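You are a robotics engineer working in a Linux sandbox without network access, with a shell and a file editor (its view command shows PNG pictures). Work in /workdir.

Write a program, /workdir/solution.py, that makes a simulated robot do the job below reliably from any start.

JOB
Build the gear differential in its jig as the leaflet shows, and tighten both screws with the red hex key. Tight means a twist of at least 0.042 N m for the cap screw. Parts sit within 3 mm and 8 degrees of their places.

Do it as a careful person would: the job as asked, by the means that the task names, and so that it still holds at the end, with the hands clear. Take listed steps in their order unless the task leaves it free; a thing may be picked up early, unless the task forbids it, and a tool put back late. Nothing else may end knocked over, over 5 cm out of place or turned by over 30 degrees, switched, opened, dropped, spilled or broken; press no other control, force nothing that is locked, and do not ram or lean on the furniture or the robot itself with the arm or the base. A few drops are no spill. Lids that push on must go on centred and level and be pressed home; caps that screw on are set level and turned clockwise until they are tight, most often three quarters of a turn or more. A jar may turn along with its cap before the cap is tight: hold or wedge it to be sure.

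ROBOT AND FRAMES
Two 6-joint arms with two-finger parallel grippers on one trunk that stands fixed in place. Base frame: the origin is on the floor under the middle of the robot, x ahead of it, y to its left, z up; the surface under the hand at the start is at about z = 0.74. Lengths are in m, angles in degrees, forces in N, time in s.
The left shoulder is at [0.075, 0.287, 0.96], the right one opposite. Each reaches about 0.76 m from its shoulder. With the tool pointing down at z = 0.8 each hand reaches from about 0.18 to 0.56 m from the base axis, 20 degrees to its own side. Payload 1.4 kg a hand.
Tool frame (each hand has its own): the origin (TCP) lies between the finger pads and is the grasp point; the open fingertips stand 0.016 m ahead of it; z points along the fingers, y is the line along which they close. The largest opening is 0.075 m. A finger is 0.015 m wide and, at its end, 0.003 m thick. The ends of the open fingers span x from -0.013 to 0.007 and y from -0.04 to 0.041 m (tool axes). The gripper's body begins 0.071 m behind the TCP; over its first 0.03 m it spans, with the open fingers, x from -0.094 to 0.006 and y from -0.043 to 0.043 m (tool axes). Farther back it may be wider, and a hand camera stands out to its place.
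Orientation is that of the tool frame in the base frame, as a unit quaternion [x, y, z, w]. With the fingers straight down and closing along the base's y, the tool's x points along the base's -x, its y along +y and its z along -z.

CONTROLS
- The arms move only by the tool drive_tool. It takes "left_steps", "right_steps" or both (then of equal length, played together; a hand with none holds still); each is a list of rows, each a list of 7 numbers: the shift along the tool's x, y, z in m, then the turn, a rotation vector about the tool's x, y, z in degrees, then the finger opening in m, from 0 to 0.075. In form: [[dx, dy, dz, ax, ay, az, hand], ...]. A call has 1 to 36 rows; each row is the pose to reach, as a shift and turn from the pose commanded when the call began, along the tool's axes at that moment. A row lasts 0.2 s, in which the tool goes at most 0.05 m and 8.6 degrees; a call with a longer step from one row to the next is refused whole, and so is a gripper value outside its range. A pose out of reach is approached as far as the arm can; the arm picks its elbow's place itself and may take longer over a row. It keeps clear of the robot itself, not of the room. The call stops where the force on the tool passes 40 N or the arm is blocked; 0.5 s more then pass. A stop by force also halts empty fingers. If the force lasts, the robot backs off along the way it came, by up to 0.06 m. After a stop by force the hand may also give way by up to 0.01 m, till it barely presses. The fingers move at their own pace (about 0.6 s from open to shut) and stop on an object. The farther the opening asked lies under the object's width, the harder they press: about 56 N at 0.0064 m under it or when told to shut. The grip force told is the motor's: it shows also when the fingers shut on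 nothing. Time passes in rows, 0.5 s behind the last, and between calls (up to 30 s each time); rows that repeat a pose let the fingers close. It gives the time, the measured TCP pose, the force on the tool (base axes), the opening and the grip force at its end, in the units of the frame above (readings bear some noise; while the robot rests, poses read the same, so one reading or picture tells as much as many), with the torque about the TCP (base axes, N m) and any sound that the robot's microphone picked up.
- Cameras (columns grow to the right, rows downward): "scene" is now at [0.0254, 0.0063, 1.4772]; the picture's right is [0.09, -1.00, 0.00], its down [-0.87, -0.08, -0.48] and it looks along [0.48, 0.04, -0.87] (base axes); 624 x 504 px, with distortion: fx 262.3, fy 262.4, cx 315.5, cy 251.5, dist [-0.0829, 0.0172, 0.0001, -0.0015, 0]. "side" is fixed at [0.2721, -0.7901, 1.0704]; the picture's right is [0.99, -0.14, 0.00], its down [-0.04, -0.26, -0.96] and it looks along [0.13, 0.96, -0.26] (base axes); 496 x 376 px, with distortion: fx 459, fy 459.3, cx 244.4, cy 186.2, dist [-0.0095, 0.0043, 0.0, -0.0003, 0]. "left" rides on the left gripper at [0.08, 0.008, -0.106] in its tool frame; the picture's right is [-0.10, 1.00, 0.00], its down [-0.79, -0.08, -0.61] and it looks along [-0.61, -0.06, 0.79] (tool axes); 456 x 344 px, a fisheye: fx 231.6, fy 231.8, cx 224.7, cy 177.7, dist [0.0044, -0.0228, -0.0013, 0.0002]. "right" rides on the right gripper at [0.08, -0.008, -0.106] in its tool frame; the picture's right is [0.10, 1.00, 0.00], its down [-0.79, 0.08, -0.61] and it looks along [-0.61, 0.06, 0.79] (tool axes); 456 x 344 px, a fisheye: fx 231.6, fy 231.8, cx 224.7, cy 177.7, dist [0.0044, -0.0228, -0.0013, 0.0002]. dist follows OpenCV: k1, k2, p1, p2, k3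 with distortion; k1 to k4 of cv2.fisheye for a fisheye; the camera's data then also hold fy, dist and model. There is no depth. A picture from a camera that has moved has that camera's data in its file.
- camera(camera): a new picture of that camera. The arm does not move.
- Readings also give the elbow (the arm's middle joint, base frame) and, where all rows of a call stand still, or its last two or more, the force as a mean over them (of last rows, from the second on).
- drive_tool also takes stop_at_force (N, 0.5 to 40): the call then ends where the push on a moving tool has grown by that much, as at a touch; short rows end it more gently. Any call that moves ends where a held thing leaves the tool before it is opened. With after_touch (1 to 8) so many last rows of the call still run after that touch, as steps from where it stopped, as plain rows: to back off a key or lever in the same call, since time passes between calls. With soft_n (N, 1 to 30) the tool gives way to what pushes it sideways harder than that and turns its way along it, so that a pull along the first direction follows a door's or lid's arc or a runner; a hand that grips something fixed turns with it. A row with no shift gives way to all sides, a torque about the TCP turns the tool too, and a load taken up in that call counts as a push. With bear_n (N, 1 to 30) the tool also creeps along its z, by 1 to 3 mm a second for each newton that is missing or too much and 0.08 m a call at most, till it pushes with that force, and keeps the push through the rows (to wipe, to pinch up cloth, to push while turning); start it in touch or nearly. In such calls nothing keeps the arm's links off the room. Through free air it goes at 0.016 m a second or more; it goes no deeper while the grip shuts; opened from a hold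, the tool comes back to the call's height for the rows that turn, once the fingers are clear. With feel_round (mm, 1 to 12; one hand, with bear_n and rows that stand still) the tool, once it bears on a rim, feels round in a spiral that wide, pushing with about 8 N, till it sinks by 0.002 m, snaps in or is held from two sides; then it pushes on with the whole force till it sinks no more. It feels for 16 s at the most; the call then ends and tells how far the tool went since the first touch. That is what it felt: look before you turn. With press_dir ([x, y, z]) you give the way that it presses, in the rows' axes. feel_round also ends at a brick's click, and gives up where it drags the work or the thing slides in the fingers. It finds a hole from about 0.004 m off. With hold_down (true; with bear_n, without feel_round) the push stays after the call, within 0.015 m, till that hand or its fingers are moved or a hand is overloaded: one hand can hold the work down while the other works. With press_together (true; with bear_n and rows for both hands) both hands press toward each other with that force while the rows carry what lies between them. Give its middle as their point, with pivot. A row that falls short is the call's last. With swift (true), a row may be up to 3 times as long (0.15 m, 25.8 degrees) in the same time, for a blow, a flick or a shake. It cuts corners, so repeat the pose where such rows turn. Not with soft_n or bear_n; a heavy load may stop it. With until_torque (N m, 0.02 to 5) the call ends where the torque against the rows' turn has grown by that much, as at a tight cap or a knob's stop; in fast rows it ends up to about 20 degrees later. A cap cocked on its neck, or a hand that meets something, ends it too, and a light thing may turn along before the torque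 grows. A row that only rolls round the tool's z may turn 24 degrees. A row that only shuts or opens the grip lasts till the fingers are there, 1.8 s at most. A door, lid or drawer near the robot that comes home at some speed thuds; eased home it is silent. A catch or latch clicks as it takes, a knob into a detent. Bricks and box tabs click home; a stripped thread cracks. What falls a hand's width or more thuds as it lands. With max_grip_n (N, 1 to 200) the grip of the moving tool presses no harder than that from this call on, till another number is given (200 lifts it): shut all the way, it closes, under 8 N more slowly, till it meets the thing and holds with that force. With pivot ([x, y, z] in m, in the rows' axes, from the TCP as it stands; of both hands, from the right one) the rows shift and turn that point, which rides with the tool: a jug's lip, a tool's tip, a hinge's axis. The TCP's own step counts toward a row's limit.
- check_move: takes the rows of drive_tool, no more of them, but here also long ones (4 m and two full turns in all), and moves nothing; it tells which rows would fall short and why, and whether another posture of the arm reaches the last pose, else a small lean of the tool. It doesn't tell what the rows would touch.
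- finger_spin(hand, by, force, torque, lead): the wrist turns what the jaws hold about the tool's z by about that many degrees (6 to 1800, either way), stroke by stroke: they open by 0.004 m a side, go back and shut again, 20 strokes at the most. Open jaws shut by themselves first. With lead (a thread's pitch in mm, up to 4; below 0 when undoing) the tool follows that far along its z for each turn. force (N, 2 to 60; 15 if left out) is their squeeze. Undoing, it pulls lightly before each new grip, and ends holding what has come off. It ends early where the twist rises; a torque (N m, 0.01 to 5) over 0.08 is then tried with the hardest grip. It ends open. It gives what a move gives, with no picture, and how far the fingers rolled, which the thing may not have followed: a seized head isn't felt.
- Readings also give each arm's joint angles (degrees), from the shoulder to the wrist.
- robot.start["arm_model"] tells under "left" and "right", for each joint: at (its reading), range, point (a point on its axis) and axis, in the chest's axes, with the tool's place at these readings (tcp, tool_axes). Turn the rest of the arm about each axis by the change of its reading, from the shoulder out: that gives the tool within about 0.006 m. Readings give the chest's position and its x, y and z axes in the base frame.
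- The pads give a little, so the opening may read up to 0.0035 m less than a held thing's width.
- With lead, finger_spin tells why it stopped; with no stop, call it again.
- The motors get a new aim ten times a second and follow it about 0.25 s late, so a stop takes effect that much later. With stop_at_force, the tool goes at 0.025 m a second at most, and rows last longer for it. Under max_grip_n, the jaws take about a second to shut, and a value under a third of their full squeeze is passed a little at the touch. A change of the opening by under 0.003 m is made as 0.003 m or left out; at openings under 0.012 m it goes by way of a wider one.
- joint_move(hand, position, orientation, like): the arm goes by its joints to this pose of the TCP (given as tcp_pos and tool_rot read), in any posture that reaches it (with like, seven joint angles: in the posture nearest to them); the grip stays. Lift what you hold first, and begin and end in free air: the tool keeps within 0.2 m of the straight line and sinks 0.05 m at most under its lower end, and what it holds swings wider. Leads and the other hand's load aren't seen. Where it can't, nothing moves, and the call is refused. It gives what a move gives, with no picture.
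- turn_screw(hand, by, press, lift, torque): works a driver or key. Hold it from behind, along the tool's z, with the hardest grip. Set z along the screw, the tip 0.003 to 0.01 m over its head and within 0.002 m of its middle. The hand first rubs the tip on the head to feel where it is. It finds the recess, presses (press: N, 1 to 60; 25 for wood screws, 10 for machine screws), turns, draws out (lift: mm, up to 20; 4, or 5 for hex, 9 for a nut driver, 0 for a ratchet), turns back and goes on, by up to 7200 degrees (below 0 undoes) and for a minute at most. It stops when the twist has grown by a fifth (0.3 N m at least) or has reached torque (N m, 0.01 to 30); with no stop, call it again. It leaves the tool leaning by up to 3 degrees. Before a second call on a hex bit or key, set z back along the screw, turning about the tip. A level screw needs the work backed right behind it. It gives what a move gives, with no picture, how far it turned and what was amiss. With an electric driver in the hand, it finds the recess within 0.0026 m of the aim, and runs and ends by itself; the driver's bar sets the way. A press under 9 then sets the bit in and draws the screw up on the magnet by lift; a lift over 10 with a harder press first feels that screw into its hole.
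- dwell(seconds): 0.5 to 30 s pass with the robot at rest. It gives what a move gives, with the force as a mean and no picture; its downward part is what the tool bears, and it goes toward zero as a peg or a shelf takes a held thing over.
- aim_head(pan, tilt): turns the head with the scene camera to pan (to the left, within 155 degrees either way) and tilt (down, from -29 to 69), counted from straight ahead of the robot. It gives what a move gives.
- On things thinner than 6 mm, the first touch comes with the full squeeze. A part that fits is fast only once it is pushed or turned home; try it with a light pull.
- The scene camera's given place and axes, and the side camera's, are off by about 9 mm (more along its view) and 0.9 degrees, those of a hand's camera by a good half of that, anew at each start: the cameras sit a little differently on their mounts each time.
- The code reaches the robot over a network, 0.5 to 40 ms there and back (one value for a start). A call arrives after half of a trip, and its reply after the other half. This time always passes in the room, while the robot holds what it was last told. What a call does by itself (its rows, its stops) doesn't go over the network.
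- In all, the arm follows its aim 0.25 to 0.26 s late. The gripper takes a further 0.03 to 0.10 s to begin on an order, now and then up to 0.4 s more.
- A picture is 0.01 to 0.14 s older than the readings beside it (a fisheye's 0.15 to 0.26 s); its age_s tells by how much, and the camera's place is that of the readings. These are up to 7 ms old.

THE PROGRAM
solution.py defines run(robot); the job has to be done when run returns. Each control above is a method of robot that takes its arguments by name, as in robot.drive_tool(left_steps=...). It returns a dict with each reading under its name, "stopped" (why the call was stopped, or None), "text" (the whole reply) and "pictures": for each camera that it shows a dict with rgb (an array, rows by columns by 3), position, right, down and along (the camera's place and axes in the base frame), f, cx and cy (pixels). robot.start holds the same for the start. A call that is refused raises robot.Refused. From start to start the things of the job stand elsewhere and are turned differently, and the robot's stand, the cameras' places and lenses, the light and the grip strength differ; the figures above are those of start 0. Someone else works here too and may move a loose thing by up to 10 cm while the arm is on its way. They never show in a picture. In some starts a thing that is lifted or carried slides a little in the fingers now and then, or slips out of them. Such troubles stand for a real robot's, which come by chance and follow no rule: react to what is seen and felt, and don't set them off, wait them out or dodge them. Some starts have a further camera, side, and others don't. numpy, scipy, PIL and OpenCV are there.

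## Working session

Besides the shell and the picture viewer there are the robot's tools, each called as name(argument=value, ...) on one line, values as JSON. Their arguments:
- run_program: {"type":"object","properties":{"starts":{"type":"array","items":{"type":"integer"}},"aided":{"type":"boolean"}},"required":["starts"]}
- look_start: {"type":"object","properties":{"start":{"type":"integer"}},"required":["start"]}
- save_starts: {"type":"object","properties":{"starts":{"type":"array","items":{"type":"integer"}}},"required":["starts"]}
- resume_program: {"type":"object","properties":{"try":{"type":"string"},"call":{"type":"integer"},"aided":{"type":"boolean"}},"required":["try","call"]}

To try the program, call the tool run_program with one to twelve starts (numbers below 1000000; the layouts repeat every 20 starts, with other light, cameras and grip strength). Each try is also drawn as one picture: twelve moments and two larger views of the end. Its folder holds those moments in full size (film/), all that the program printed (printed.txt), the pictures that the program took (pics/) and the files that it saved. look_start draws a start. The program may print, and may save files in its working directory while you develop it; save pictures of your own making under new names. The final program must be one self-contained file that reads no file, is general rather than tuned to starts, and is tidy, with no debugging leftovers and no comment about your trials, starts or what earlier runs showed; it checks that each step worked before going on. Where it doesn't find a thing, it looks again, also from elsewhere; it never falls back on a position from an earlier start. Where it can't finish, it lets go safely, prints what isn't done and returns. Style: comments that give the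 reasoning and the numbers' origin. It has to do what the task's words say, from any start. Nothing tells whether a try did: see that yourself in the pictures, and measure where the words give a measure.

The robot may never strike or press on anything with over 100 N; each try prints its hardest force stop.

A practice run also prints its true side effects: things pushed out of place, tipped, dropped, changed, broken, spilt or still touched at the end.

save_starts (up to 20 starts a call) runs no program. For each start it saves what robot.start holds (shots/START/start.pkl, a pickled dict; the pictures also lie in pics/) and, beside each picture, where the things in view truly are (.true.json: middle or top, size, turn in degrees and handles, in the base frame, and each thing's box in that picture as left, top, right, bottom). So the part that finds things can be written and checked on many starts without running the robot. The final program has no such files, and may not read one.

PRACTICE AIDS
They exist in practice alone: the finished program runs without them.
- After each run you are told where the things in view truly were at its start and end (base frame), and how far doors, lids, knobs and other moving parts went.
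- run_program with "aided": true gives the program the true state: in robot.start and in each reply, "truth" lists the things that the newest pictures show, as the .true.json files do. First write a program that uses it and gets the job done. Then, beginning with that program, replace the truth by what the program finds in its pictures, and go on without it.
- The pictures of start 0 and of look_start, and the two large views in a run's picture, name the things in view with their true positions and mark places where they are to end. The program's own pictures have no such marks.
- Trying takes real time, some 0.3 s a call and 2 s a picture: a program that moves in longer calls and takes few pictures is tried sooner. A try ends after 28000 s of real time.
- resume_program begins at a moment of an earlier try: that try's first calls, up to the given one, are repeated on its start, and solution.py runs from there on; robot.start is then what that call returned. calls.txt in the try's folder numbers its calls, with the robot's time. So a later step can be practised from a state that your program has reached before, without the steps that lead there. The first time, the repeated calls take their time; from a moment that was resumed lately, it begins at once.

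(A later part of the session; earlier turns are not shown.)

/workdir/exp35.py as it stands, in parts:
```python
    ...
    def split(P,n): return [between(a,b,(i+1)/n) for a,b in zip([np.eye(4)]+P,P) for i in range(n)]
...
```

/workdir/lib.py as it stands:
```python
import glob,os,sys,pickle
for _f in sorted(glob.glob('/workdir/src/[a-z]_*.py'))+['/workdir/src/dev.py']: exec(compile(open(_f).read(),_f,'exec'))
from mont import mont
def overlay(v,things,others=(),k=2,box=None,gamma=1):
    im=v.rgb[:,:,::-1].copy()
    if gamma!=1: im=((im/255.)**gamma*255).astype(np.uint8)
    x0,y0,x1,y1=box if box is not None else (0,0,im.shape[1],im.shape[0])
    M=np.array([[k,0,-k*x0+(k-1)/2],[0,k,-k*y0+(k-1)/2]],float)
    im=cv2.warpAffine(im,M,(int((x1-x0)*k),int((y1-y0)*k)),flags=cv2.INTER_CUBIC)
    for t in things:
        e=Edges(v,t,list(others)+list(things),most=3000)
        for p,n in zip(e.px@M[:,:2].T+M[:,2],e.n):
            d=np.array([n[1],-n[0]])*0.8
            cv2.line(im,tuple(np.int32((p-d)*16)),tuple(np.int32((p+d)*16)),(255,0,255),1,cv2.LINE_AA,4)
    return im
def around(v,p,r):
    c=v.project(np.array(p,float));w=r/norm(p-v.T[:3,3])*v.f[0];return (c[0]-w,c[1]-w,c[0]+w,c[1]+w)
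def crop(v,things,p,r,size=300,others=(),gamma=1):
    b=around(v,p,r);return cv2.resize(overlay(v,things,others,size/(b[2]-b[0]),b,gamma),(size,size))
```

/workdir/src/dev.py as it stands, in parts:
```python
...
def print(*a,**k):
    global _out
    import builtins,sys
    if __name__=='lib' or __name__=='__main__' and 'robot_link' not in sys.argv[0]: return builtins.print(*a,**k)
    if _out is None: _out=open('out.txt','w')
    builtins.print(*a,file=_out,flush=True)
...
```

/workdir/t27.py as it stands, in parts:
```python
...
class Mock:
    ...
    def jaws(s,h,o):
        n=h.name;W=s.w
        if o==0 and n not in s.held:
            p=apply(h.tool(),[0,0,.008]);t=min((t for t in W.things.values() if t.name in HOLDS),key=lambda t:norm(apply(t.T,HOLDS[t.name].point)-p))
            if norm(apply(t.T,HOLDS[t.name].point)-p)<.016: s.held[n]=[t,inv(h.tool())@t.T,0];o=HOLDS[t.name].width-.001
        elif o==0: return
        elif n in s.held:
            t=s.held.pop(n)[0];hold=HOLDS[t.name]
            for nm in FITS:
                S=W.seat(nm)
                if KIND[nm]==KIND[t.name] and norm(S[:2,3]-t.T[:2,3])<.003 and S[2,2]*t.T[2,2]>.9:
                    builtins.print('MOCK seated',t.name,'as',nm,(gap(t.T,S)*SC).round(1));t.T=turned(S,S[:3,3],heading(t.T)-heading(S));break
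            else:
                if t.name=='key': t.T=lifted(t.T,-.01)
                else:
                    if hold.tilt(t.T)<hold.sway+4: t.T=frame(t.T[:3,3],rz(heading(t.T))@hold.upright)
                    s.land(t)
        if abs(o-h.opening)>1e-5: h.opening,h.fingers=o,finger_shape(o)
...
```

```bash
cd /workdir; cat src/h_find.py
```

```text
# ---------------------------------------------------------------------------- finding things

def tones(rgb):
    """Log brightness, red over green and green over blue: shade shifts mostly the first."""
    c = np.log(np.maximum(np.asarray(rgb, np.float32), 0) + 12)
    return np.stack([c[..., 1], c[..., 0] - c[..., 1], c[..., 1] - c[..., 2]], -1)


def within(polygon, xy, margin):
    """Whether points lie inside a convex polygon by at least the margin."""
    inward = unit(np.roll(polygon, 1, 0) - polygon)[:, ::-1] * [1, -1]
    inward *= np.sign((polygon.mean(0) - polygon[0]) @ inward[0])
    return np.all([(xy - p) @ n > margin for p, n in zip(polygon, inward)], 0)


def furniture(view):
    """From a picture of the whole table: its outline, the jig and boards, and the leaflet as an obstacle."""
    step, corner = 0.002, np.array([0.05, -0.9])
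    xy = corner + step * np.stack(np.indices((550, 900)), -1)
    px = view.project(np.concatenate([xy, np.full(xy.shape[:2] + (1,), TABLE + 0.008)], -1))
    light, red, yellow = np.moveaxis(tones(view.sample(px)) - tones(WOOD) * [1, 0, 0], -1, 0)
    wood = (light > -0.7) & (red > 0.07) & (red < 0.3) & (yellow > 0.18) & (yellow < 0.6) & view.usable(px)
    wood = cv2.morphologyEx(wood.astype(np.uint8), cv2.MORPH_OPEN, np.ones((5, 5)))
    _, labels, stats, _ = cv2.connectedComponentsWithStats(wood)
    if len(stats) < 2:
        raise Trouble("the table is not in view")
    hull = cv2.convexHull(cv2.findNonZero(np.isin(labels, 1 + np.flatnonzero(stats[1:, 4] > 0.2 * stats[1:, 4].max())).astype(np.uint8)))
    table = cv2.fillConvexPoly(np.zeros_like(wood), hull, 1) > 0
    white = table & (light > -0.35) & (np.abs(red) < 0.08) & (yellow < 0.16)
    blue = table & (red < -0.1) & (yellow < 0)

    def rectangle(mask, kind, least):
        """The place, within 45 degrees of square, where the kind's outline has most of `mask` in it and least round it."""
        half, best = SHAPES[kind].hi[:2], (least, None)
        grid = step * (np.stack(np.indices((141, 141)), -1) - 70)
        for yaw in np.arange(-44, 45, 2) * RAD:
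            out = (np.abs(grid @ rz(yaw)[:2, :2]) - half).max(-1)
            inner, outer = (out < 0) & (out > -0.025), (out > 0) & (out < 0.015)
            match = cv2.filter2D(mask.astype(np.float32), -1, inner / inner.sum() - outer / outer.sum())
            if match.max() > best[0]:
                best = match.max(), frame([*xy.reshape(-1, 2)[match.argmax()], TABLE], rz(yaw))
        if best[1] is None:
            raise Trouble(f"no {kind} in view")
        return best[1], (np.abs((xy - best[1][:2, 3]) @ best[1][:2, :2]) - half).max(-1) < 0.02

    marks, boards = [Thing("jig", SHAPES["jig"], rectangle(blue, "jig", 0.3)[0])], []
    for _ in range(2):
        T, covered = rectangle(white & (xy[..., 0] < marks[0].T[0, 3] + 0.16), "gear board", 0.45)
        white &= ~covered
        # The green gasket and the blue bearing tell the flange board.
        boards.append(((covered & (red < -0.15)).sum(), T))
    marks += [Thing(name, SHAPES[name], T) for name, (_, T) in zip(MARKS[1:], sorted(boards, key=lambda b: b[0]))]
    for thing in marks:
        fit_thing(thing, [view], [], spread([3, 3, 0.01], [0.01, 0.01, 2]), (2, 2))
    print("marks", [((t.T[:2, 3] * 1e3).round(1), round(rotvec(t.T)[2] / RAD, 1)) for t in marks])  #dev

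    # The leaflet is the large white patch that is left; its foot is the patch's longest edge that faces the robot.
    sheet = cv2.morphologyEx(white.astype(np.uint8), cv2.MORPH_OPEN, np.ones((3, 3)))
    _, labels, stats, _ = cv2.connectedComponentsWithStats(sheet)
    walls = []
    if len(stats) > 1 and stats[1:, 4].max() * step ** 2 > 0.01:
        ring = cv2.convexHull(cv2.findNonZero((labels == 1 + stats[1:, 4].argmax()).astype(np.uint8)))
        ring = corner + step * cv2.approxPolyDP(ring, 4, True)[:, 0, ::-1]
        a, b = max(((a, b) for a, b in zip(ring, np.roll(ring, 1, 0)) if (a + b)[0] / 2 < ring[:, 0].mean()),
                   key=lambda edge: abs(edge[0][1] - edge[1][1]))
        half = max(norm(b - a) / MM / 2, 210) + 10
        # It stands 270 mm high and leans back by some 27 degrees; the block is a little steeper.
        block = Block("white", [(x, y, z) for z, front in ((0, -5), (280, 110)) for x, y in
                                ((front, -half), (220, -half), (220, half), (front, half))])
        walls = [Thing("leaflet", Shape([block], 20), frame([*(a + b) / 2, TABLE], rz(math.atan((a - b)[0] / (b - a)[1]))))]
    return corner + step * hull[:, 0, ::-1], marks, walls


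def level(view, boards):
    """Corrects the camera's height, which is told too roughly for the scale, by the boards' known size."""
    for board in boards:
        ray, cov = board.centre() - view.T[:3, 3], spread(2, [0.3, 0.3, 1])
        cov[:3, :3] += np.outer(ray, ray) * 0.04 ** 2
        fit_thing(board, [view], [], cov, (3, 2, 2))
    view.T = lifted(view.T, TABLE - np.mean([board.T[2, 3] for board in boards]))


# Ranges of the three tones, brightness counted from the wood's, that each colour takes in light and shade.
HUES = dict(orange=((-9, 9), (0.36, 9), (0.55, 9)), glare=((-0.2, 9), (0.1, 0.4), (0.3, 9)), red=((-9, 9), (0.7, 9), (-9, 0.5)),
            gold=((-1.2, 9), (0.1, 0.4), (0.5, 9)), brass=((-1.6, 9), (0.05, 0.45), (0.22, 9)),
            green=((-9, 9), (-9, -0.25), (0.05, 9)), cyan=((-9, 9), (-9, -0.18), (-9, 0.05)),
            grey=((-1.3, 9), (-0.08, 0.08), (-0.12, 0.15)), dark=((-9, -0.7), (-0.15, 0.2), (-0.2, 0.28)))
# Each kind's colours, the telling one first; the kinds that are easiest to tell come first.
LOOKS = {"key": ("red", "grey"), "case": ("orange", "glare"), "gasket": ("green",), "bearing": ("cyan", "grey"),
         "ring": ("dark", "grey"), "cross": ("gold", "brass", "dark", "grey"), "sun": ("grey", "dark"),
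         "cup": ("brass",), "screw": ("dark", "grey")}


class Clues:
    """What a view shows that the table and the known things don't explain."""

    def __init__(self, view, marks, others, table):
        self.view, self.cache, free, eye = view, {}, view.free > 0, view.T[:3, 3]
        self.rays = view.rays(np.stack(np.indices(free.shape)[::-1], -1)).astype(np.float32)
        painted, depth, which = np.zeros(view.rgb.shape, np.float32), np.zeros(free.shape), np.full(free.shape, 99)
        depth[free], painted[free], which[free] = trace(marks + others + view.own, eye, self.rays[free])
        window, bright = np.ones((5, 5)), tones(WOOD) * np.float32([1, 0, 0])
        self.valid = cv2.erode((which < len(marks)).astype(np.float32), window)
        self.tones, due = tones(view.smooth(0.6)) - bright, tones(painted) - bright
        beyond = ~within(table, eye[:2] + depth[..., None] * self.rays[..., :2], 0.015)
        flats = [(np.abs(painted - PAINT[paint]) < 1).all(-1) & ~beyond for paint in ("wood", "white", "blue")]
        # The arm's shadow and the lens's falloff change slowly across the picture, so they are taken out.
        seen = self.tones.copy()
        for flat in flats:
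            plain = flat & (self.valid > 0) & (np.abs(self.tones - due) < [0.9, 0.12, 0.25]).all(-1)
            sums = cv2.GaussianBlur(np.dstack([(self.tones - due) * plain[..., None], plain]).astype(np.float32), (0, 0), 14)
            seen[flat] -= (sums[..., :3] / (sums[..., 3:] + 0.01))[flat]
        # The fixtures' walls may show any grey, the jig's also its blue, and the room any grey or brown.
        rough, low, high = sum(flats) == 0, due.copy(), due.copy()
        low[rough], high[rough] = (-9, -0.03, -0.05), (9, 0.05, 0.1)
        low[rough & (which == 0)], high[beyond] = (-9, -0.6, -0.5), (9, 0.3, 0.6)
        off = seen - seen.clip(cv2.erode(low, window), cv2.dilate(high, window))
        # Wood in a thing's shadow is darker and yellower.
        shade = flats[0] * off[..., 0].clip(-0.9, 0)
        off -= shade[..., None] * np.float32([0.7, -0.04, -0.2])
        self.odd = 1 - np.exp(-((off / [0.22, 0.12, 0.2]) ** 2).sum(-1) ** 2).astype(np.float32)
        tint = off / np.float32([0.25, 0.05, 0.1])
        self.tint = (tint / np.sqrt(1 + (tint ** 2).sum(-1, keepdims=True))).astype(np.float32)
        self.telling = 1 - 0.8 * cv2.dilate(rough.astype(np.float32), window)

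    def hide(self, thing):
        mask = np.zeros(self.valid.shape, np.uint8)
        cv2.fillConvexPoly(mask, cv2.convexHull(self.view.project(apply(thing.T, thing.shape.skin)).astype(np.int32)), 1)
        near = mask > 0
        mask[near] = trace([thing], self.view.T[:3, 3], self.rays[near])[2] >= 0
        self.valid[cv2.dilate(mask, np.ones((7, 7))) > 0] = 0

    def evidence(self, hues):
        """For each pixel from -1, surely not, to 1, surely a thing of these colours."""
        if hues not in self.cache:
            fits = 0
            for low, high in (np.float32(HUES[hue]).T for hue in hues):
                off = (self.tones - self.tones.clip(low, high)) / np.float32([0.2, 0.06, 0.1])
                fits = np.maximum(fits, np.exp(-(off ** 2).sum(-1)))
            self.cache = {hues: self.odd * (1.3 * fits - 0.3) - (1 - self.odd) * (1 - fits + 0.4 * fits * self.telling)}
        return self.valid * self.cache[hues]

    def at(self, picture, pts):
        px = self.view.project(pts).astype(np.float32)
        return cv2.remap(picture, px.reshape(-1, px.shape[-2], 2), None, cv2.INTER_LINEAR).reshape(px.shape[:-1] + picture.shape[2:])


# How many times a kind looks nearly the same in one turn about its axis (0: from all sides), and in how many
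# of those it truly is the same.
FOLDS = {"case": (0, 2), "sun": (0, 0), "cross": (4, 4), "gasket": (0, 4), "ring": (0, 4), "bearing": (0, 0),
         "cup": (0, 2), "screw": (0, 0), "key": (2, 2)}
REVERSIBLE = ("cross", "gasket")


def attitudes(folds, most):
    """Orientations about 15 degrees apart, tilted by up to `most` degrees."""
    found = []
    for tilt in np.arange(0, most + 1, 15) * RAD:
        for way in np.linspace(0, 2 * math.pi, max(1, round(24 * math.sin(tilt))), endpoint=False):
            found += [rz(way) @ ry(tilt) @ rz(spin * RAD - way) for spin in (range(0, 360 // folds, 15) if folds else (0,))]
    return np.array(found)


def across(ray):
    """Two axes square to a ray that points down."""
    side = unit(np.cross(ray, X))
    return np.array([side, np.cross(unit(ray), side)])


def unlikely(thing):
    """By how much a slightly tilted pose has to fit better than a level one. The key can't lean in its holder."""
    return (0.3 if thing.name == "key" else 0.08) * (math.cos(30 * RAD) < abs(thing.T[2, 2]) < math.cos(1.5 * RAD))


class Finder:
    """Finds loose parts in views whose cameras are known: by colour, then by silhouette, then by edges."""

    def __init__(self, views, marks, others, table, near=(0.45, 0), reach=0.62):
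        self.known = marks + others
        self.clues = [Clues(view, marks, others, table) for view in views]
        x, y = (np.arange(c - reach, c + reach, 0.003) for c in near[:2])
        self.floor = np.stack(np.meshgrid(x[(x > 0.1) & (x < 0.78)], y, [TABLE], indexing="ij"), -1)[:, :, 0]
        self.open = within(table, self.floor[..., :2], 0.01)

    def spots(self, kind, count):
        """The places where most views agree on a patch of the kind's telling colour and size."""
        shape, votes = SHAPES[kind], []
        size = min(shape.hi[1], 0.014)
        maps = []
        for clue in self.clues:
            seen, blur = clue.evidence(LOOKS[kind][:1]).clip(0), max(1, 0.6 * size * clue.view.f[0] / 0.25)
            maps.append(cv2.GaussianBlur(seen, (0, 0), blur) - 0.8 * cv2.GaussianBlur(seen, (0, 0), 4 * blur))
        heights = np.r_[0.006, 0.015, shape.skin[:, 2].mean() + np.array([0, 0.008, 0.016])]
        for height in heights:
            total, weight = 0, 0.5
            for clue, picture in zip(self.clues, maps):
                pts = self.floor + height * Z
                near = np.minimum(1, (0.27 / norm(pts - clue.view.T[:3, 3], axis=-1)) ** 3)
                seen, valid = np.moveaxis(clue.at(np.dstack([picture, clue.valid]), pts), -1, 0)
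                total, weight = total + near * seen, weight + near * valid
            votes.append(total / weight * self.open)
        level, votes, found = np.argmax(votes, 0), np.max(votes, 0), []
        while len(found) < count and votes.max() > 0.03:
            i = np.unravel_index(votes.argmax(), votes.shape)
            found.append(self.floor[i] + heights[level[i]] * Z)
            print("   spot", kind, (found[-1] * 1e3).round(0), votes.max().round(2))  #dev
            votes[norm(self.floor - self.floor[i], axis=-1) < shape.radius + 0.003] = 0
        return found

    def witnesses(self, point, radius):
        """Up to five clues that show the point well, from sides as different as may be."""
        ball = point + radius * np.r_[np.eye(3), -np.eye(3), [[0, 0, 0]]]
        pool = [(clue.at(clue.valid, ball).mean() * 0.25 / norm(clue.view.T[:3, 3] - point), clue) for clue in self.clues]
        chosen = []
        while pool and len(chosen) < 5:
            def worth(entry):
                ways = [unit(clue.view.T[:3, 3] - point) for clue in [entry[1]] + chosen]
                return entry[0] * min([1] + [0.3 + 2 * norm(way - ways[0]) for way in ways[1:]])
            best = max(pool, key=worth)
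            if worth(best) < 0.2:
                break
            pool.remove(best)
            chosen.append(best[1])
        return chosen

    def poses(self, kind, point, clues):
        """Poses near `point`, the best first, by how well their silhouettes and dark patches match the clues."""
        shape, turns = SHAPES[kind], attitudes(FOLDS[kind][0], 180 if kind in ("sun", "screw") else 105)
        anchor = shape.skin.mean(0)
        cell = min(0.0032, norm(shape.skin - anchor, axis=1).max() / 11.4)
        grains = np.stack(np.meshgrid(*[np.arange(lo, hi + cell / 2, 0.6 * cell) for lo, hi in zip(shape.lo, shape.hi)]), -1).reshape(-1, 3)
        grains = grains[(np.abs(shape.distance(grains) + 0.5 * cell) < 0.6 * cell) & (norm(grains - anchor, axis=1) < 12.4 * cell)]
        light, grains = tones(shape.colour)[np.abs([p.distance(grains) for p in shape.pieces]).argmin(0), 0], grains - anchor
        reach = math.ceil((0.006 + 0.4 * shape.radius) / cell)
        # Whatever its attitude, a part rests on the table, a board or a stand: 0 to 20 mm up.
        shifts = np.stack(np.meshgrid(*[np.arange(-reach, reach + 1) * cell] * 2, np.arange(0, 0.0201, max(0.002, cell))), -1).reshape(-1, 3)
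        rests = np.c_[np.tile(point[:2], (len(turns), 1)), TABLE - (turns[:, 2] @ (shape.skin - anchor).T).min(1)]
        total, area = np.zeros((len(turns), len(shifts)), np.float32), 0
        for clue in clues:
            eye = clue.view.T[:3, 3]
            ray, axes, span = unit(point - eye), across(point - eye), 3 * reach + 12
            pts = point + cell * (np.stack(np.indices((2 * span + 1,) * 2), -1) - span) @ axes
            seen, bright = clue.at(clue.evidence(LOOKS[kind]), pts), clue.at(clue.tones[..., 0].copy(), pts)
            bright = seen.clip(0) * (bright - (bright * seen.clip(0)).sum() / (seen.clip(0).sum() + 1e-6)).clip(-1, 1)
            windows = np.lib.stride_tricks.sliding_window_view(np.dstack([seen, bright]), (25, 25), (0, 1)).reshape(-1, 1250)
            masks = np.zeros((len(turns), 2, 625), np.float32)
            for mask, R in zip(masks, turns):
                order = np.argsort(-grains @ (ray @ R))
                cells = np.rint(grains[order] @ (axes @ R / cell).T + 12).astype(int) @ [25, 1]
                mask[0, cells], mask[1, cells] = 1, light[order]
                mask[1] -= mask[0] * mask[1].sum() / mask[0].sum()
            weight, seen_as = norm(point - eye) ** -2, np.r_[axes * norm(point - eye) / cell, [ray]]
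            offsets = seen_as @ shifts.T
            for row, rest, match in zip(total, rests, masks.reshape(-1, 1250) @ windows.T):
                places = offsets + (seen_as @ (rest - eye))[:, None]
                u, v = (places[:2] / places[2] + 3 * reach + 0.5).astype(int).clip(0, 6 * reach)
                row += weight * match[u * (6 * reach + 1) + v]
            area += weight * masks[:, 0].sum(1).mean()
        best = total.max(1) / area
        best += 0.25 - max(0.1, best.max())
        while best.max() > 0:
            # Most parts stand level, so that is tried first.
            i = (best + (np.abs(turns[:, 2, 2]) > 0.999) * (best > 0)).argmax()
            yield frame(rests[i] + shifts[total[i].argmax()], turns[i]) @ frame(-anchor)
            ways = turns[:, :, 2] @ turns[i][:, 2]
            best[(np.abs(ways) if kind in REVERSIBLE else ways) > (0.98 if abs(turns[i, 2, 2]) > 0.999 else 0.93)] = 0

    def lying_cup(self, point, clues):
        """The cup's pose if it lies near `point`.

        Brass mirrors what is round it and has no one colour, but each colour on its mantle runs the mantle's whole
        length, unless the slot breaks it.
        """
        shape, rng = SHAPES["cup"], np.random.default_rng(0)
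        radius, sines, lengths = shape.hi[0], np.linspace(-0.9, 0.9, 10)[:, None], np.linspace(-10, 10, 9)[:, None] * MM

        def stripes(tries):
            axes, total = np.c_[np.cos(tries[:, 3]), np.sin(tries[:, 3]), 0 * tries[:, 3]][:, None], 0
            for clue in clues:
                side = unit(np.cross(axes, clue.view.T[:3, 3] - point))
                girth = tries[:, None, :3] + radius * (sines * side + np.sqrt(1 - sines ** 2) * np.cross(side, axes))
                tint = clue.at(clue.tint * clue.valid[..., None], girth[:, :, None] + lengths * axes[:, None])
                total = total + norm(tint.mean(2), axis=-1).mean(1) / norm(clue.view.T[:3, 3] - point)
            return total

        best = np.array([[*point[:2], TABLE + radius + floor, angle] for floor in (0, 7.8 * MM) for angle in np.arange(8) * math.pi / 8])
        for size, count in ((6, 3000), (3, 800), (1.5, 400), (0.7, 300), (0.3, 200)):
            tries = best[rng.integers(len(best), size=count)] + size * np.array([MM, MM, 0, 2.5 * RAD]) * rng.standard_normal((count, 4))
            best = tries[np.argsort(-stripes(tries))[:12]]
        T = frame(best[0, :3], rz(best[0, 3]) @ ry(90 * RAD))
        spins = np.arange(0, 360, 10) * RAD
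        normals, breaks = np.c_[np.cos(spins), np.sin(spins), 0 * spins], np.zeros((2, len(spins)))
        mantle = apply(T, radius * normals[:, None] + np.array([-7.5, -6, -4.5, -1, 0, 1, 4.5, 6, 7.5])[:, None] * MM * Z)
        for clue in clues:
            facing = (normals @ T[:3, :3].T @ unit(clue.view.T[:3, 3] - point) - 0.35).clip(0, 0.3) * clue.at(clue.valid, mantle).min(1)
            thirds = clue.at(clue.tones / np.float32([1, 0.5, 0.8]), mantle).reshape(-1, 3, 3, 3).mean(2)
            breaks += facing * np.minimum(norm(thirds[:, ::2] - thirds[:, 1:2], axis=-1), 0.6).T ** 2
        breaks = breaks[:, :18] + breaks[:, 18:]
        breaks = breaks + np.roll(breaks, 1, 1) + np.roll(breaks, -1, 1)
        end, spin = np.unravel_index(breaks.argmax(), breaks.shape)
        self.dbg = breaks.max(1).round(3)  #dev
        print("     lying cup", self.dbg, round(best[0, 3] / RAD), end)  #dev
        return T @ frame(R=rz(spins[spin]) @ rx(math.pi * (1 - end))) @ frame(-shape.mid)

    def refine(self, thing, views):
        """Fits a part's edges. Returns the share of them that shows, and the covariance of its pose."""
        rough, true = FOLDS[thing.name]
        fit_thing(thing, views, self.known, spread(2, 6), (3, 3, 2))
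        if true and not rough:
            spins = [thing.at(thing.T @ frame(R=rz(a * RAD))) for a in range(0, 360 // true, 9)]
            scores = np.array([agreement([Edges(view, t, self.known, 200) for view in views]) for t in spins])
            peaks = np.argsort(-scores * (scores >= np.maximum(np.roll(scores, 1), np.roll(scores, -1))))[:3]
            thing.T = max((spins[i] for i in peaks), key=lambda t: fit_thing(t, views, self.known, spread(2, 5), (3, 2))[0]).T
        score, cov = fit_thing(thing, views, self.known, spread(2, 5), (2, 2))
        # A part that stands level is known better than pictures can tell.
        slant = np.cross(thing.T[:3, 2], Z) * np.sign(thing.T[2, 2])
        if norm(slant) < 20 * RAD:
            level = thing.at(nudge(thing.T @ frame(thing.shape.mid), np.r_[0, 0, 0, slant]) @ frame(-thing.shape.mid))
            fit = fit_thing(level, views, self.known, spread(2, [0.3, 0.3, 3]), (3, 2, 2))
            if fit[0] > score - unlikely(thing) - 0.02:
                thing.T, (score, cov) = level.T, fit
        if thing.name in REVERSIBLE and thing.T[2, 2] < 0:
            thing.T = thing.T @ frame(2 * thing.shape.mid, rx(math.pi))
        return score, cov

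    def cover(self, thing, clues):
        """The evidence within a part's silhouette, less the like evidence just outside it, as a share of its
        area, and how many views' worth of that area is not hidden."""
        grid, total, area, shown = 1.3 * thing.shape.radius * (np.stack(np.indices((61, 61)), -1) / 30 - 1), 0, 1e-9, 0
        for clue in clues:
            eye = clue.view.T[:3, 3]
            pts = thing.centre() + grid @ across(thing.centre() - eye)
            inside = (trace([thing], eye, unit(pts - eye).reshape(-1, 3))[2] >= 0).reshape(61, 61)
            rim = (cv2.dilate(inside.astype(np.uint8), np.ones((9, 9))) > 0) & ~inside
            seen, weight = clue.at(clue.evidence(LOOKS[thing.name]), pts), norm(thing.centre() - eye) ** -2
            total += weight * (seen[inside].sum() - seen[rim].clip(0).sum())
            valid = clue.at(clue.valid, pts)[inside].sum()
            area, shown = area + weight * (valid + 0.1 * inside.sum()), shown + valid / (inside.sum() + 1)
        return total / area, shown

    def merit(self, thing, score, clues):
        """How well a part, of whose edges the share `score` shows, is borne out: 0.7 to 1.2 for true ones."""
        # It has to rest on something, without sinking into anything.
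        rest = min([lowest(thing) - TABLE] + [apart(thing, other) for other in self.known])
        cover, shown = self.cover(thing, clues)
        print("     pose %.2f %.2f" % (cover, score), len(clues), round(shown, 1), (thing.centre() * 1e3).round(1), "tilt %.0f" % (math.acos(thing.T[2, 2]) / RAD), "rest %.1f" % (rest * 1e3))  #dev
        return ((score + 0.4 * cover) * min(1, 0.5 + 0.2 * shown) - unlikely(thing)
                - 0.04 * max(0, rest / MM - 2) - 0.08 * max(0, -rest / MM - 1.5))

    def identify(self, kind, point, guesses=()):
        """The part of a kind that best fits what is seen at `point`, in a list, as (merit, part, covariance)."""
        clues, fits = self.witnesses(point, SHAPES[kind].hi[1]), []
        if len(clues) < 2:
            return []
        for T in itertools.chain(guesses, itertools.islice(self.poses(kind, point, clues), 8)):
            if len(fits) >= 4 and max(fit[0] for fit in fits) > 0.75:
                break
            thing = Thing(kind, SHAPES[kind], T)
            score, cov = self.refine(thing, [clue.view for clue in clues])
            fits.append((self.merit(thing, score, clues), thing, cov))
        if kind == "cup":
            # A lying cup's edges are faint, so it falls short of a standing one's merit by about 0.3.
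            thing = Thing(kind, SHAPES[kind], self.lying_cup(point, clues))
            score = agreement([Edges(clue.view, thing, self.known) for clue in clues])
            fits = [fit for fit in fits if fit[1].T[2, 2] > 0.7]
            fits.append((self.merit(thing, score, clues) + 0.3, thing, spread([0.7, 0.7, 0.2], [0.5, 0.5, 1.5])))
        return sorted(fits, key=lambda fit: -fit[0])[:1]

    def find(self, kind, count, earlier=None):
        """Up to `count` parts of a kind, each as (merit, part, covariance); `earlier` is one as it was last seen."""
        def best(fits, least):
            kept = []
            for merit, thing, cov in sorted(fits, key=lambda fit: -fit[0]):
                if merit > least and all(norm(thing.centre() - other.centre()) > 1.2 * thing.shape.hi[1]
                                         and apart(thing, other) > -0.003 for _, other, _ in kept):
                    kept.append((merit, thing, cov))
            return kept[:count]

        found = self.identify(kind, apply(earlier.T, earlier.shape.skin.mean(0)), [earlier.T]) if earlier else []
        for point in self.spots(kind, 2 if earlier else 9):
            sure = [thing for _, thing, _ in best(found, 0.8)]
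            if len(sure) < count and all(norm(thing.centre() - point) > thing.shape.radius for thing in sure):
                found += self.identify(kind, point)
        chosen = best(found, 0.6 if kind == "screw" else 0.45)
        for _, thing, _ in chosen:
            self.known = self.known + [Thing(f"{kind} {len(self.known)}", thing.shape, thing.T)]
            for clue in self.clues:
                clue.hide(thing)
        return chosen
```

```bash
cd /workdir; cat src/i_stock.py; cat ks.py; cat pr.sh
```

```text
# ---------------------------------------------------------------------------- keeping track of the parts

# Where each hand looks round its board, mirrored for the right one: offset (m), course, slope, distance.
SURVEY = ((0, -0.07, -10, 15, 0.27), (0.09, -0.05, -45, 25, 0.23), (-0.09, -0.05, -80, 15, 0.23),
          (-0.08, 0.09, 20, 5, 0.23), (0.07, 0.09, 50, 25, 0.23))
WIDER = ((0, -0.17, -60, 20, 0.22), (0.13, -0.17, -30, 25, 0.22), (-0.11, -0.14, -110, 15, 0.22), (0.14, 0.04, 0, 25, 0.2),
         (0, 0.16, 70, 20, 0.22), (-0.12, 0.05, 80, 10, 0.2), (0, 0, 40, 20, 0.2))
PRESENT = 0.2  # share of its edges that a part shows at its place; where it is not, less than 0.11 seem to show


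class Stock(Cell):
    """Finds the fixtures and the parts, and finds parts again that have been moved or dropped."""

    def __init__(self, robot):
        super().__init__(robot)
        self.table, self.last_seen, self.sightings = None, {}, {}

    def find_furniture(self):
        for hand in self.hands:
            self.park(hand)
        for pan, tilt in ((0, 60), (0, 52), (15, 66), (-15, 56)):
            self.left.call("aim_head", pan=pan, tilt=tilt)
            self.left.call("dwell", seconds=0.6)
            view = View(self.robot.camera(camera="scene")["pictures"]["scene"])
            view.balance()
            try:
                level(view, furniture(view)[1][1:])
                self.table, (jig, *boards), self.walls = furniture(view)
                break
            except Trouble as trouble:
                print(trouble)
        else:
            raise Trouble("the jig and the boards were not found")
        self.world.put(jig, spread(0.001, 0.001))
        for board in boards:
            self.world.put(board, spread([4, 4, 0.1], [0.02, 0.02, 2]))
        # The jig sets the frame, so the head camera's error, some 12 mm and a degree, is now the arms'.
        common = np.zeros((len(self.world.P), 6))
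        for hand in self.hands:
            start = self.world.slot[hand.name].start + 6
            common[start:start + 6] = np.block([[np.eye(3), np.cross(np.eye(3), hand.chain.base - jig.centre()).T],
                                                [np.zeros((3, 3)), np.eye(3)]])
        self.world.P += common @ spread([12, 12, 0], [0, 0, 1.5]) @ common.T

    def survey(self, stations):
        """Views over the table with both hands."""
        views = []
        for hand, side in ((self.left, 1), (self.right, -1)):
            board = max(MARKS[1:], key=lambda name: side * self.things[name].T[1, 3])
            self.park(self.other(hand))
            for x, y, course, slope, distance in stations:
                point = self.things[board].T[:3, 3] + [x, side * y, 0.008]
                views += self.behold(hand, point, side * course, slope, distance)
        self.park(self.right)
        # The first pictures were taken while the boards' places were still vague.
        for view in views:
            before = view.T
            locate_camera(view, [self.things[name] for name in MARKS], self.walls, spread(2, 0.5))
            view.own, view.cache = [t.at(view.T @ inv(before) @ t.T) for t in view.own], {}
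        return views

    def seek(self, names, views, *area):
        """Enters those of the named parts that the views show. Returns the merit of each that was found."""
        others = self.walls + [t for t in self.things.values() if t.name not in MARKS + tuple(names)]
        finder, merits = Finder(views, [self.things[name] for name in MARKS], others, self.table, *area), {}
        for kind in LOOKS:
            wanted = [name for name in KIND if name in names and KIND[name] == kind]
            found = finder.find(kind, len(wanted), self.things.get(wanted[0])) if wanted else []
            # Of the two suns, the one that is more head up goes in first.
            for name, (merit, thing, cov) in zip(wanted, sorted(found, key=lambda fit: -fit[1].T[2, 2])):
                name = wanted[-1] if kind == "sun" and thing.T[2, 2] < -0.5 and wanted[-1] not in merits and len(found) == 1 else name
                self.world.put(Thing(name, thing.shape, thing.T), cov + spread(0.5, 0.7))
                merits[name], self.last_seen[name], self.sightings[name] = merit, thing.centre(), views
                dev_thing(self, name, "found %.2f" % merit)  #dev
        for view in views:
            view.cache = {}
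        return merits

    def take_stock(self):
        self.find_furniture()
        views = []
        for stations in (SURVEY, WIDER):
            views += self.survey(stations)
            self.seek([name for name in KIND if name not in self.things], views)
            if len(self.things) == len(KIND):
                break

    def nearer(self, point):
        return min(self.hands, key=lambda hand: norm(hand.chain.base - point))

    def look_round(self, point, turns, slope, distance, *wanted, hand=None):
        """Views of a point with the given or the nearer hand, from bearings turned by `turns` from the arm's own."""
        hand = hand or self.nearer(point)
        course = bearing(hand.chain.base, point)
        if any(thing.name in SCREWS for thing in wanted) and point[2] > TABLE + 0.06:
            # On the dark ring a screw's head stands out only when it is seen outward, across the ring's edge.
            course, slope = bearing(self.things["ring"].centre(), point), 55
            hand = min(self.hands, key=lambda h: abs(wrap(bearing(h.chain.base, point) - course, 360)))
        self.park(self.other(hand))
        return sum((self.behold(hand, point, course + turn, slope, distance, *wanted) for turn in turns), [])

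    def hunt(self, name):
        """Looks for a part that is not at its place: nearby first, then all over the table."""
        self.world.forget(name)
        if name in self.last_seen:
            point = np.r_[self.last_seen[name][:2], TABLE + 0.01]
            views = self.look_round(point, (70, 25, -25, -70), 12, 0.25)
            if self.seek([name], views, point, 0.16).get(name, 0) > 0.6:
                return
            self.world.forget(name)
        views = []
        for stations in (SURVEY, WIDER):
            views += self.survey(stations)
            if self.seek([name], views):
                return
        raise Trouble(f"the {name} was not found")

    def study(self, name):
        """Finds a loose part's exact pose in close views."""
        for _ in range(3):
            if name not in self.things:
                self.hunt(name)
            thing = self.things[name]
            point = thing.centre()
            views = self.look_round(point, (-55, 55, 0), 25, 0.18, thing)
            if name == "cup" and thing.T[2, 2] < 0.7:
                # A slot that lies level shows only from the side.
                hand = self.nearer(point)
                turn = wrap(bearing(np.zeros(3), thing.T[:3, 2]) + 90 - bearing(hand.chain.base, point), 180)
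                views += self.look_round(point, (turn - 20, turn + 20), 55, 0.17, thing)
            score = max([view.scores.get(name) or 0 for view in views], default=0)
            if score > PRESENT:
                older = [view for view in self.sightings.get(name, ()) if view.usable(view.project(point))]
                views += sorted(older, key=lambda view: norm(view.T[:3, 3] - point))[:2]
            # The search by silhouette knows only parts that lie low, not those on the assembly.
            if lowest(thing) < TABLE + 0.024 and self.seek([name], views, point, 0.018) or score > 2 * PRESENT:
                return self.things[name]
            self.world.forget(name)
        raise Trouble(f"the {name} can't be made out")
import sys,re
f='runs/%s/out.txt'%sys.argv[1];lo=int(sys.argv[2]) if len(sys.argv)>2 else 0;hi=int(sys.argv[3]) if len(sys.argv)>3 else 999
def num(s): return [float(x) for x in s.split()]
def j(s): return ','.join('%.1f'%x for x in num(s))
n=0;line='';rows=[];on=False
def out():
    global line,rows
    if line and lo<=n<hi: print(line,' '.join('%.1f,%.1f,%.1f%s'%(*a[0],'' if a[2] else '!') for a in rows[:1]+rows[1:][::-2][::-1]),'lag %.1f'%max(a[1] for a in rows) if rows else '',tail)
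    line='';rows=[]
for l in open(f):
    on|=l.startswith('plan key')
    if not on: continue
    if l.startswith(('sweep','SKIP','Stopped','plan key','=== ')) or 'trying again' in l or 'observed' in l or 'REFUSED' in l or 'glide off' in l:
        out()
        if lo<=n<hi: print(re.sub(r' +',' ',l.strip())[:130])
    m=re.match(r' feel +(\S+) +(\S+) head \[(.*?)\] shift \[(.*?)\] hover \[(.*?)\] off \[(.*?)\]',l)
    if m: out();n+=1;tail='';line='%d a%s h%s s%s hv%s OFF %s |'%(n,m[1],j(m[3]),j(m[4])[:-4],j(m[5]),j(m[6]));continue
    if line:
        m=re.match(r'\s+(-?\d+) \[(.*?)\] lag (\S+) ex (\S+) (in)?',l)
        if m: rows.append((num(m[2]),float(m[3]),bool(m[5])))
        if l.startswith('    truth'): tail=' '.join('%s %d/%d/%d'%(a[0][0],round(a[1]*1000)-800,a[2],a[3]) for a in eval(l[10:]))
out()
#!/bin/bash
# pr.sh [run] : printed.txt without landmark scores
R=$(ls -d /workdir/runs/$1* | tail -1); echo $R
sed -E 's/(jig|gear board|flange board) [0-9.]+(\||$)//g; s/  +/ /g' $R/out.txt | cut -c1-${W:-260}
```

```bash
cd /workdir; cat > ks.py <<'E'
import sys,re
f='runs/%s/out.txt'%sys.argv[1];lo=int(sys.argv[2]) if len(sys.argv)>2 else 0;hi=int(sys.argv[3]) if len(sys.argv)>3 else 999
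def num(s): return [float(x) for x in s.split()]
def j(s): return ','.join('%.1f'%x for x in num(s))
n=0;line='';rows=[];on=False;tail=''
def out():
    global line,rows
    if line and lo<=n<hi: print(line,' '.join('%.1f,%.1f,%.1f%s'%(*a[0],'' if a[2] else '!') for a in rows[-1:]),'lag %.1f'%max(a[1] for a in rows) if rows else '',tail)
    line='';rows=[]
for l in open(f):
    on|=l.startswith('plan key')
    if not on: continue
    if l.startswith(('sweep','SKIP','Stopped','plan key','=== ','strokes','DEV','Trace')) or any(k in l for k in('trying again','observed','REFUSED','glide off','crept','STUCK')):
        out()
        if lo<=n<hi: print(re.sub(r' +',' ',l.strip())[:130])
    m=re.match(r' feel +(\S+) +(\S+) top (\S+) shift \[(.*?)\] hover \[(.*?)\] read \[(.*?)\] off \[(.*?)\] drift \[(.*?)\]',l)
    if m: out();n+=1;tail='';line='%d a%s/%s t%s s%s hv%s rd%s OFF %s |'%(n,m[1],m[2],m[3],j(m[4])[:-4],j(m[5]),j(m[6]),j(m[7]));continue
    if line:
        m=re.match(r'\s+(-?\d+) \[(.*?)\] lag (\S+) ex (\S+) (in)?',l)
        if m: rows.append((num(m[2]),float(m[3]),bool(m[5])))
        if l.startswith('    truth'): tail=' '.join('%s%d/%d/%d'%(a[0][0],round(a[1]*1000)-800,a[2],a[3]) for a in eval(l[10:]))
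out()
E
sleep 120; grep -E "==|MOCK|trying|Stopped|Error|Trace|crept|strokes" /tmp/m1.txt /tmp/m3.txt
```

```text
/tmp/m1.txt:== stock calls 17 pics 11 t 42 cpu 58
/tmp/m1.txt:MOCK seated case as case [ 0.1  0.2 -1.  -0.  -0.1 -0. ]
/tmp/m1.txt:== case calls 43 pics 25 t 96 cpu 71
/tmp/m1.txt:MOCK seated gasket as gasket [   0.1   -0.1    2.     0.2   -0.1 -179.7]
/tmp/m1.txt:== gasket calls 74 pics 39 t 156 cpu 85
/tmp/m1.txt:MOCK seated ring as ring [-0.2 -0.1 -1.1  0.  -0.1  0.2]
/tmp/m1.txt:== ring calls 101 pics 55 t 212 cpu 102
/tmp/m1.txt:MOCK seated second screw as first screw [  0.1  -0.3  -0.8  -0.2  -0.5 -70.1]
/tmp/m1.txt:== first screw calls 127 pics 69 t 277 cpu 116
/tmp/m1.txt:strokes [180. 180. 180. 180. 180. 180.] [np.float64(3.8), np.float64(4.5)] False
/tmp/m1.txt:MOCK slide key
/tmp/m1.txt:   crept 2.02 [1.3 2.1 5.8] 703
/tmp/m3.txt:== stock calls 18 pics 11 t 45 cpu 56
/tmp/m3.txt:MOCK seated case as case [ 0.2  0.2 -1.   0.1  0.   0. ]
/tmp/m3.txt:== case calls 54 pics 25 t 110 cpu 71
/tmp/m3.txt:MOCK seated gasket as gasket [ -0.    0.    1.8   0.1  -0.1 -89.9]
/tmp/m3.txt:== gasket calls 86 pics 39 t 169 cpu 86
/tmp/m3.txt:MOCK seated ring as ring [-0.2 -0.  -1.1 -0.1 -0.2 89.6]
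/tmp/m3.txt:== ring calls 114 pics 55 t 233 cpu 104
/tmp/m3.txt:the first screw does not sit right; trying again
```

```bash
cd /workdir; sed -n '/== ring/,$p' /tmp/m3.txt | grep -v "^   spot\|settle" | head -90
```

```text
== ring calls 114 pics 55 t 233 cpu 104
     pose 0.72 0.98 5 5.0 [ 420.6 -343.5  747.6] tilt 0 rest -1.4
     pose 0.72 0.99 5 5.0 [ 420.6 -343.5  747.6] tilt 0 rest -1.4
     pose 0.17 0.43 5 5.0 [ 421.7 -345.   749.6] tilt 180 rest 0.6
     pose 0.72 0.99 5 5.0 [ 420.6 -343.5  747.6] tilt 0 rest -1.4
THING first screw found 1.27 [-0.  -0.2 -0.4 -0.1  0.1 -0. ]
plan first screw right 0.6 [-7. 43. 97. 37. -0. 21.] [ 51.  45.  76.  56.  -0. -41.] 0.023 bend 83 62 lean 0 [ 0. -0. 13.] to [355.  -8. 806.] tilt 0
gripped 0.0056 [-0.1  0.1  0.2  0.3  0.  -0.1]
in hand 0.0056 [-0.1 -0.3  0.3 -0.3 -0.3 -0.1]
   hover 0 [ 0.6  0.6 12.7  0.1  0.4  2.7]
 touch [-0.4 -0.6  8.  -0.4  0.9  2.7]
 down [-0.4  0.   1.8 -0.1  0.1  0. ] [0 0 0]
   home [-0.   0.  -1.  -0.1  0.1 -0. ] [0 0 0]
   stirred [-0.   0.  -1.  -0.1  0.1 -0. ] [0 0 0]
   inspect 0: 0.75 [-0.4 -3.1 -3.3  0.  -0.   0. ] off [-0.4 -3.1 -3.3]
THING first screw placed [ 0.1  0.2 66.   0.   0.  -0. ]
   inspect 0: 0.00 [-0.8 -1.5 -5.2  0.  -0.  -0. ] off [-1.  -2.  -5.3]
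   inspect 4: 0.80 [ 0.9 -4.2 -1.9  0.   0.   0. ] off [ 0.7 -4.7 -2. ]
THING first screw placed [-0.1 -0.3 65.9  0.  -0.  -0. ]
the first screw does not sit right; trying again
```

```bash
cd /workdir; pkill -f "t27.py 3"; sed -i "s/t.T=turned(S,S\[:3,3\],heading(t.T)-heading(S));break/t.T=S if nm in('ring','case') else turned(S,S[:3,3],heading(t.T)-heading(S));break/" t27.py; (python3 t27.py 3 short drop:key > /tmp/m3.txt 2>&1 &) ; sleep 45; sed -n '/== first screw calls/,$p' /tmp/m1.txt | grep -v "^   spot\|settle\|pose" | head -70
```

```text
== first screw calls 127 pics 69 t 277 cpu 116
THING key found 1.32 [ -0.1  -0.   -0.2   0.2   0.1 180. ]
strokes [180. 180. 180. 180. 180. 180.] [np.float64(3.8), np.float64(4.5)] False
plan key right 3.77 [ 15.  23. 109.  44. -10. -81.] [ 15.  22. 108.  46. -10. -81.] 0.029 bend 95 94 lean 10 [ 0.  0. -4.] to [ 398. -229.  758.] tilt 0
gripped 0.012199999999999999 [ 0.2 -0.1 -0.7 -0.   0.3  0. ]
in hand 0.012199999999999999 [-0.2 -0.  -0.7  0.  -0.  -0. ]
MOCK slide key
   crept 2.02 [1.3 2.1 5.8] 703
   observed [ 0.3 -0.1  0.1 -0.3 -0.1  0. ] at point [0.3 0.1 0.1]
   observed [-0.1 -0.1  0.2 -0.   0.1 -0.1] at point [-0.1 -0.1  0.2]
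sweep first screw right [496. 316.]
 feel  500  502 top -0.0 shift [-0.   1.8  0. ] hover [0.6 0.9 3.5] read [-0.4  1.5 -1.8] off [-0.4  1.4 -1.8] drift [0. 0. 0.]
   misses 1 run 0.00
 feel  500  501 top -1.5 shift [0. 0. 0.] hover [0.4 0.6 2.3] read [-0.4 -0.4 -1.8] off [-0.3 -0.4 -1.8] drift [0. 0. 0.]
     470 [-0.2  0.2  0. ] lag 0.03 ex -0.13 in [0 0 0] [0 0 0]
     440 [ 0.1 -0.1  0.1] lag -0.02 ex -0.16 in [0 0 0] [0 0 0]
     410 [ 0.4 -0.3  0.2] lag -0.07 ex -0.18 in [0 0 0] [0 0 0]
     380 [-0.  -0.   0.2] lag -0.00 ex -0.15 in [0 0 0] [0 0 0]
     350 [ 0.5 -0.5  0.3] lag -0.09 ex -0.20 in [0 0 0] [0 0 0]
     314 [ 0.6 -0.5  0.3] lag -0.08 ex -0.19 in [0 0 0] [0 0 0]
   misses 0 run 0.30
 feel  498  499 top -1.6 shift [-0.2 -0.2  0. ] hover [0.6 0.3 2.2] read [-0.5 -0.8 -1.8] off [-0.5 -0.9 -1.8] drift [0. 0. 0.]
     468 [-0.5  0.4  0.1] lag 0.06 ex -0.12 in [0 0 0] [0 0 0]
     438 [-0.2  0.2  0.1] lag 0.03 ex -0.14 in [0 0 0] [0 0 0]
     408 [ 0.5 -0.4  0.2] lag -0.08 ex -0.19 in [0 0 0] [0 0 0]
     378 [-0.  -0.   0.2] lag -0.00 ex -0.15 in [0 0 0] [0 0 0]
     348 [ 0.6 -0.5  0.3] lag -0.10 ex -0.20 in [0 0 0] [0 0 0]
     314 [ 0.4 -0.3  0.4] lag -0.05 ex -0.17 in [0 0 0] [0 0 0]
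   misses 0 run 0.60
 feel  496  497 top -1.7 shift [-0.5 -0.5  0. ] hover [0.3 0.6 2.2] read [-1.  -0.9 -1.8] off [-1.1 -0.9 -1.8] drift [0. 0. 0.]
     466 [-0.7  0.6  0. ] lag 0.11 ex -0.09 in [0 0 0] [0 0 0]
     436 [-0.4  0.3  0.1] lag 0.06 ex -0.12 in [0 0 0] [0 0 0]
     406 [ 0.3 -0.3 -0.1] lag -0.06 ex -0.36 in [0 0 0] [0 0 0]
     376 [-0. -0. -0.] lag -0.00 ex -0.30 in [0 0 0] [0 0 0]
     346 [ 0.6 -0.5  0. ] lag -0.10 ex -0.40 in [0 0 0] [0 0 0]
     314 [ 0.4 -0.3  0.1] lag -0.05 ex -0.35 in [0 0 0] [0 0 0]
   misses 0 run 0.89
 feel  496  497 top -1.8 shift [-0.8 -0.8  0. ] hover [0.4 0.5 2.2] read [-1.2 -1.2 -1.8] off [-1.2 -1.2 -1.9] drift [0. 0. 0.]
     466 [-0.6  0.5  0. ] lag 0.10 ex 0.04 in [0 0 0] [0 0 0]
     454 [-0. -0.  0.] lag -0.00 ex -0.05 in [0 0 0] [0 0 0]
   misses 0 run 0.96
   inspect 0: 0.96 [-0.   0.  -0.  -0.   0.1 -0.2] off [-0.1  0.   0. ]
== first screw tight calls 189 pics 96 t 414 cpu 137
   observed [ 0.3 -1.2  0.2 -0.7 -0.2  0.1] at point [ 0.3 -1.2  0.2]
   hover 0 [ 1.4  0.  38.4 -0.2 -0.3  1.7]
 touch [-0.9 -0.4 34.  -0.3  0.4  1.7]
 down [-0.3  0.5 28.2 -0.1  0.   0.1] [0 0 0]
   home [-0.2  0.5  9.  -0.1  0.1 -0. ] [0 0 0]
   inspect 0: 0.98 [-0.2  0.5 -0.4  0.3  0.2  0.1] off [-0.4  1.1 -0.9]
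THING key placed [ -0.1  -0.5   0.7   0.5  -1.5 179.9]
== key back calls 204 pics 104 t 454 cpu 140
```

```bash
cd /workdir; sleep 130; sed -n '/== first screw calls/,$p' /tmp/m3.txt | grep -v "^   spot\|settle\|pose\|lag\|rest" | head -70
```

```text
== first screw calls 138 pics 69 t 297 cpu 83
THING key found 1.29 [ 0.1 -0.1 -0.2  0.1  0.1 -0. ]
strokes [180. 180. 180. 180. 180. 180.] [np.float64(3.5), np.float64(4.2)] False
plan key right 3.47 [ 12.  27. 107.  42.  -5. -76.] [ 11.  26. 106.  44.  -5. -76.] 0.029 bend 93 92 lean 5 [ 0.  0. -4.] to [ 413. -273.  758.] tilt 0
gripped 0.012199999999999999 [-0.6 -0.4 -0.5  0.   0.5  0.1]
in hand 0.012199999999999999 [-0.5 -0.  -0.5  0.  -0.   0. ]
MOCK drop key
the key has slipped out; trying again
THING key found 1.29 [-0.1 -0.  -0.1  0.  -0.2 -0. ]
THING key found 1.30 [-0.1 -0.1 -0.  -0.  -0.1  0. ]
THING key found 1.30 [-0.1 -0.2  0.1  0.   0.1  0.1]
no grip on the key; trying again
THING key found 1.31 [-0.1 -0.1  0.1  0.1  0.   0.1]
THING key found 1.30 [-0.1 -0.1  0.  -0.1 -0.1  0. ]
no grip on the key; trying again
THING key found 1.31 [-0.1 -0.1  0.1  0.1 -0.   0.1]
THING key found 1.30 [-0.1 -0.1 -0.  -0.1 -0.1  0. ]
no grip on the key; trying again
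THING key found 1.31 [-0.1 -0.1  0.1  0.  -0.   0.1]
THING key found 1.30 [-0.1 -0.1  0.  -0.1 -0.1  0. ]
no grip on the key; trying again
THING key found 1.31 [-0.1 -0.1  0.1  0.1 -0.   0.1]
THING key found 1.30 [-0.1 -0.1  0.  -0.  -0.   0. ]
Stopped, as no grip on the key. Not done: first screw tight, key back
```

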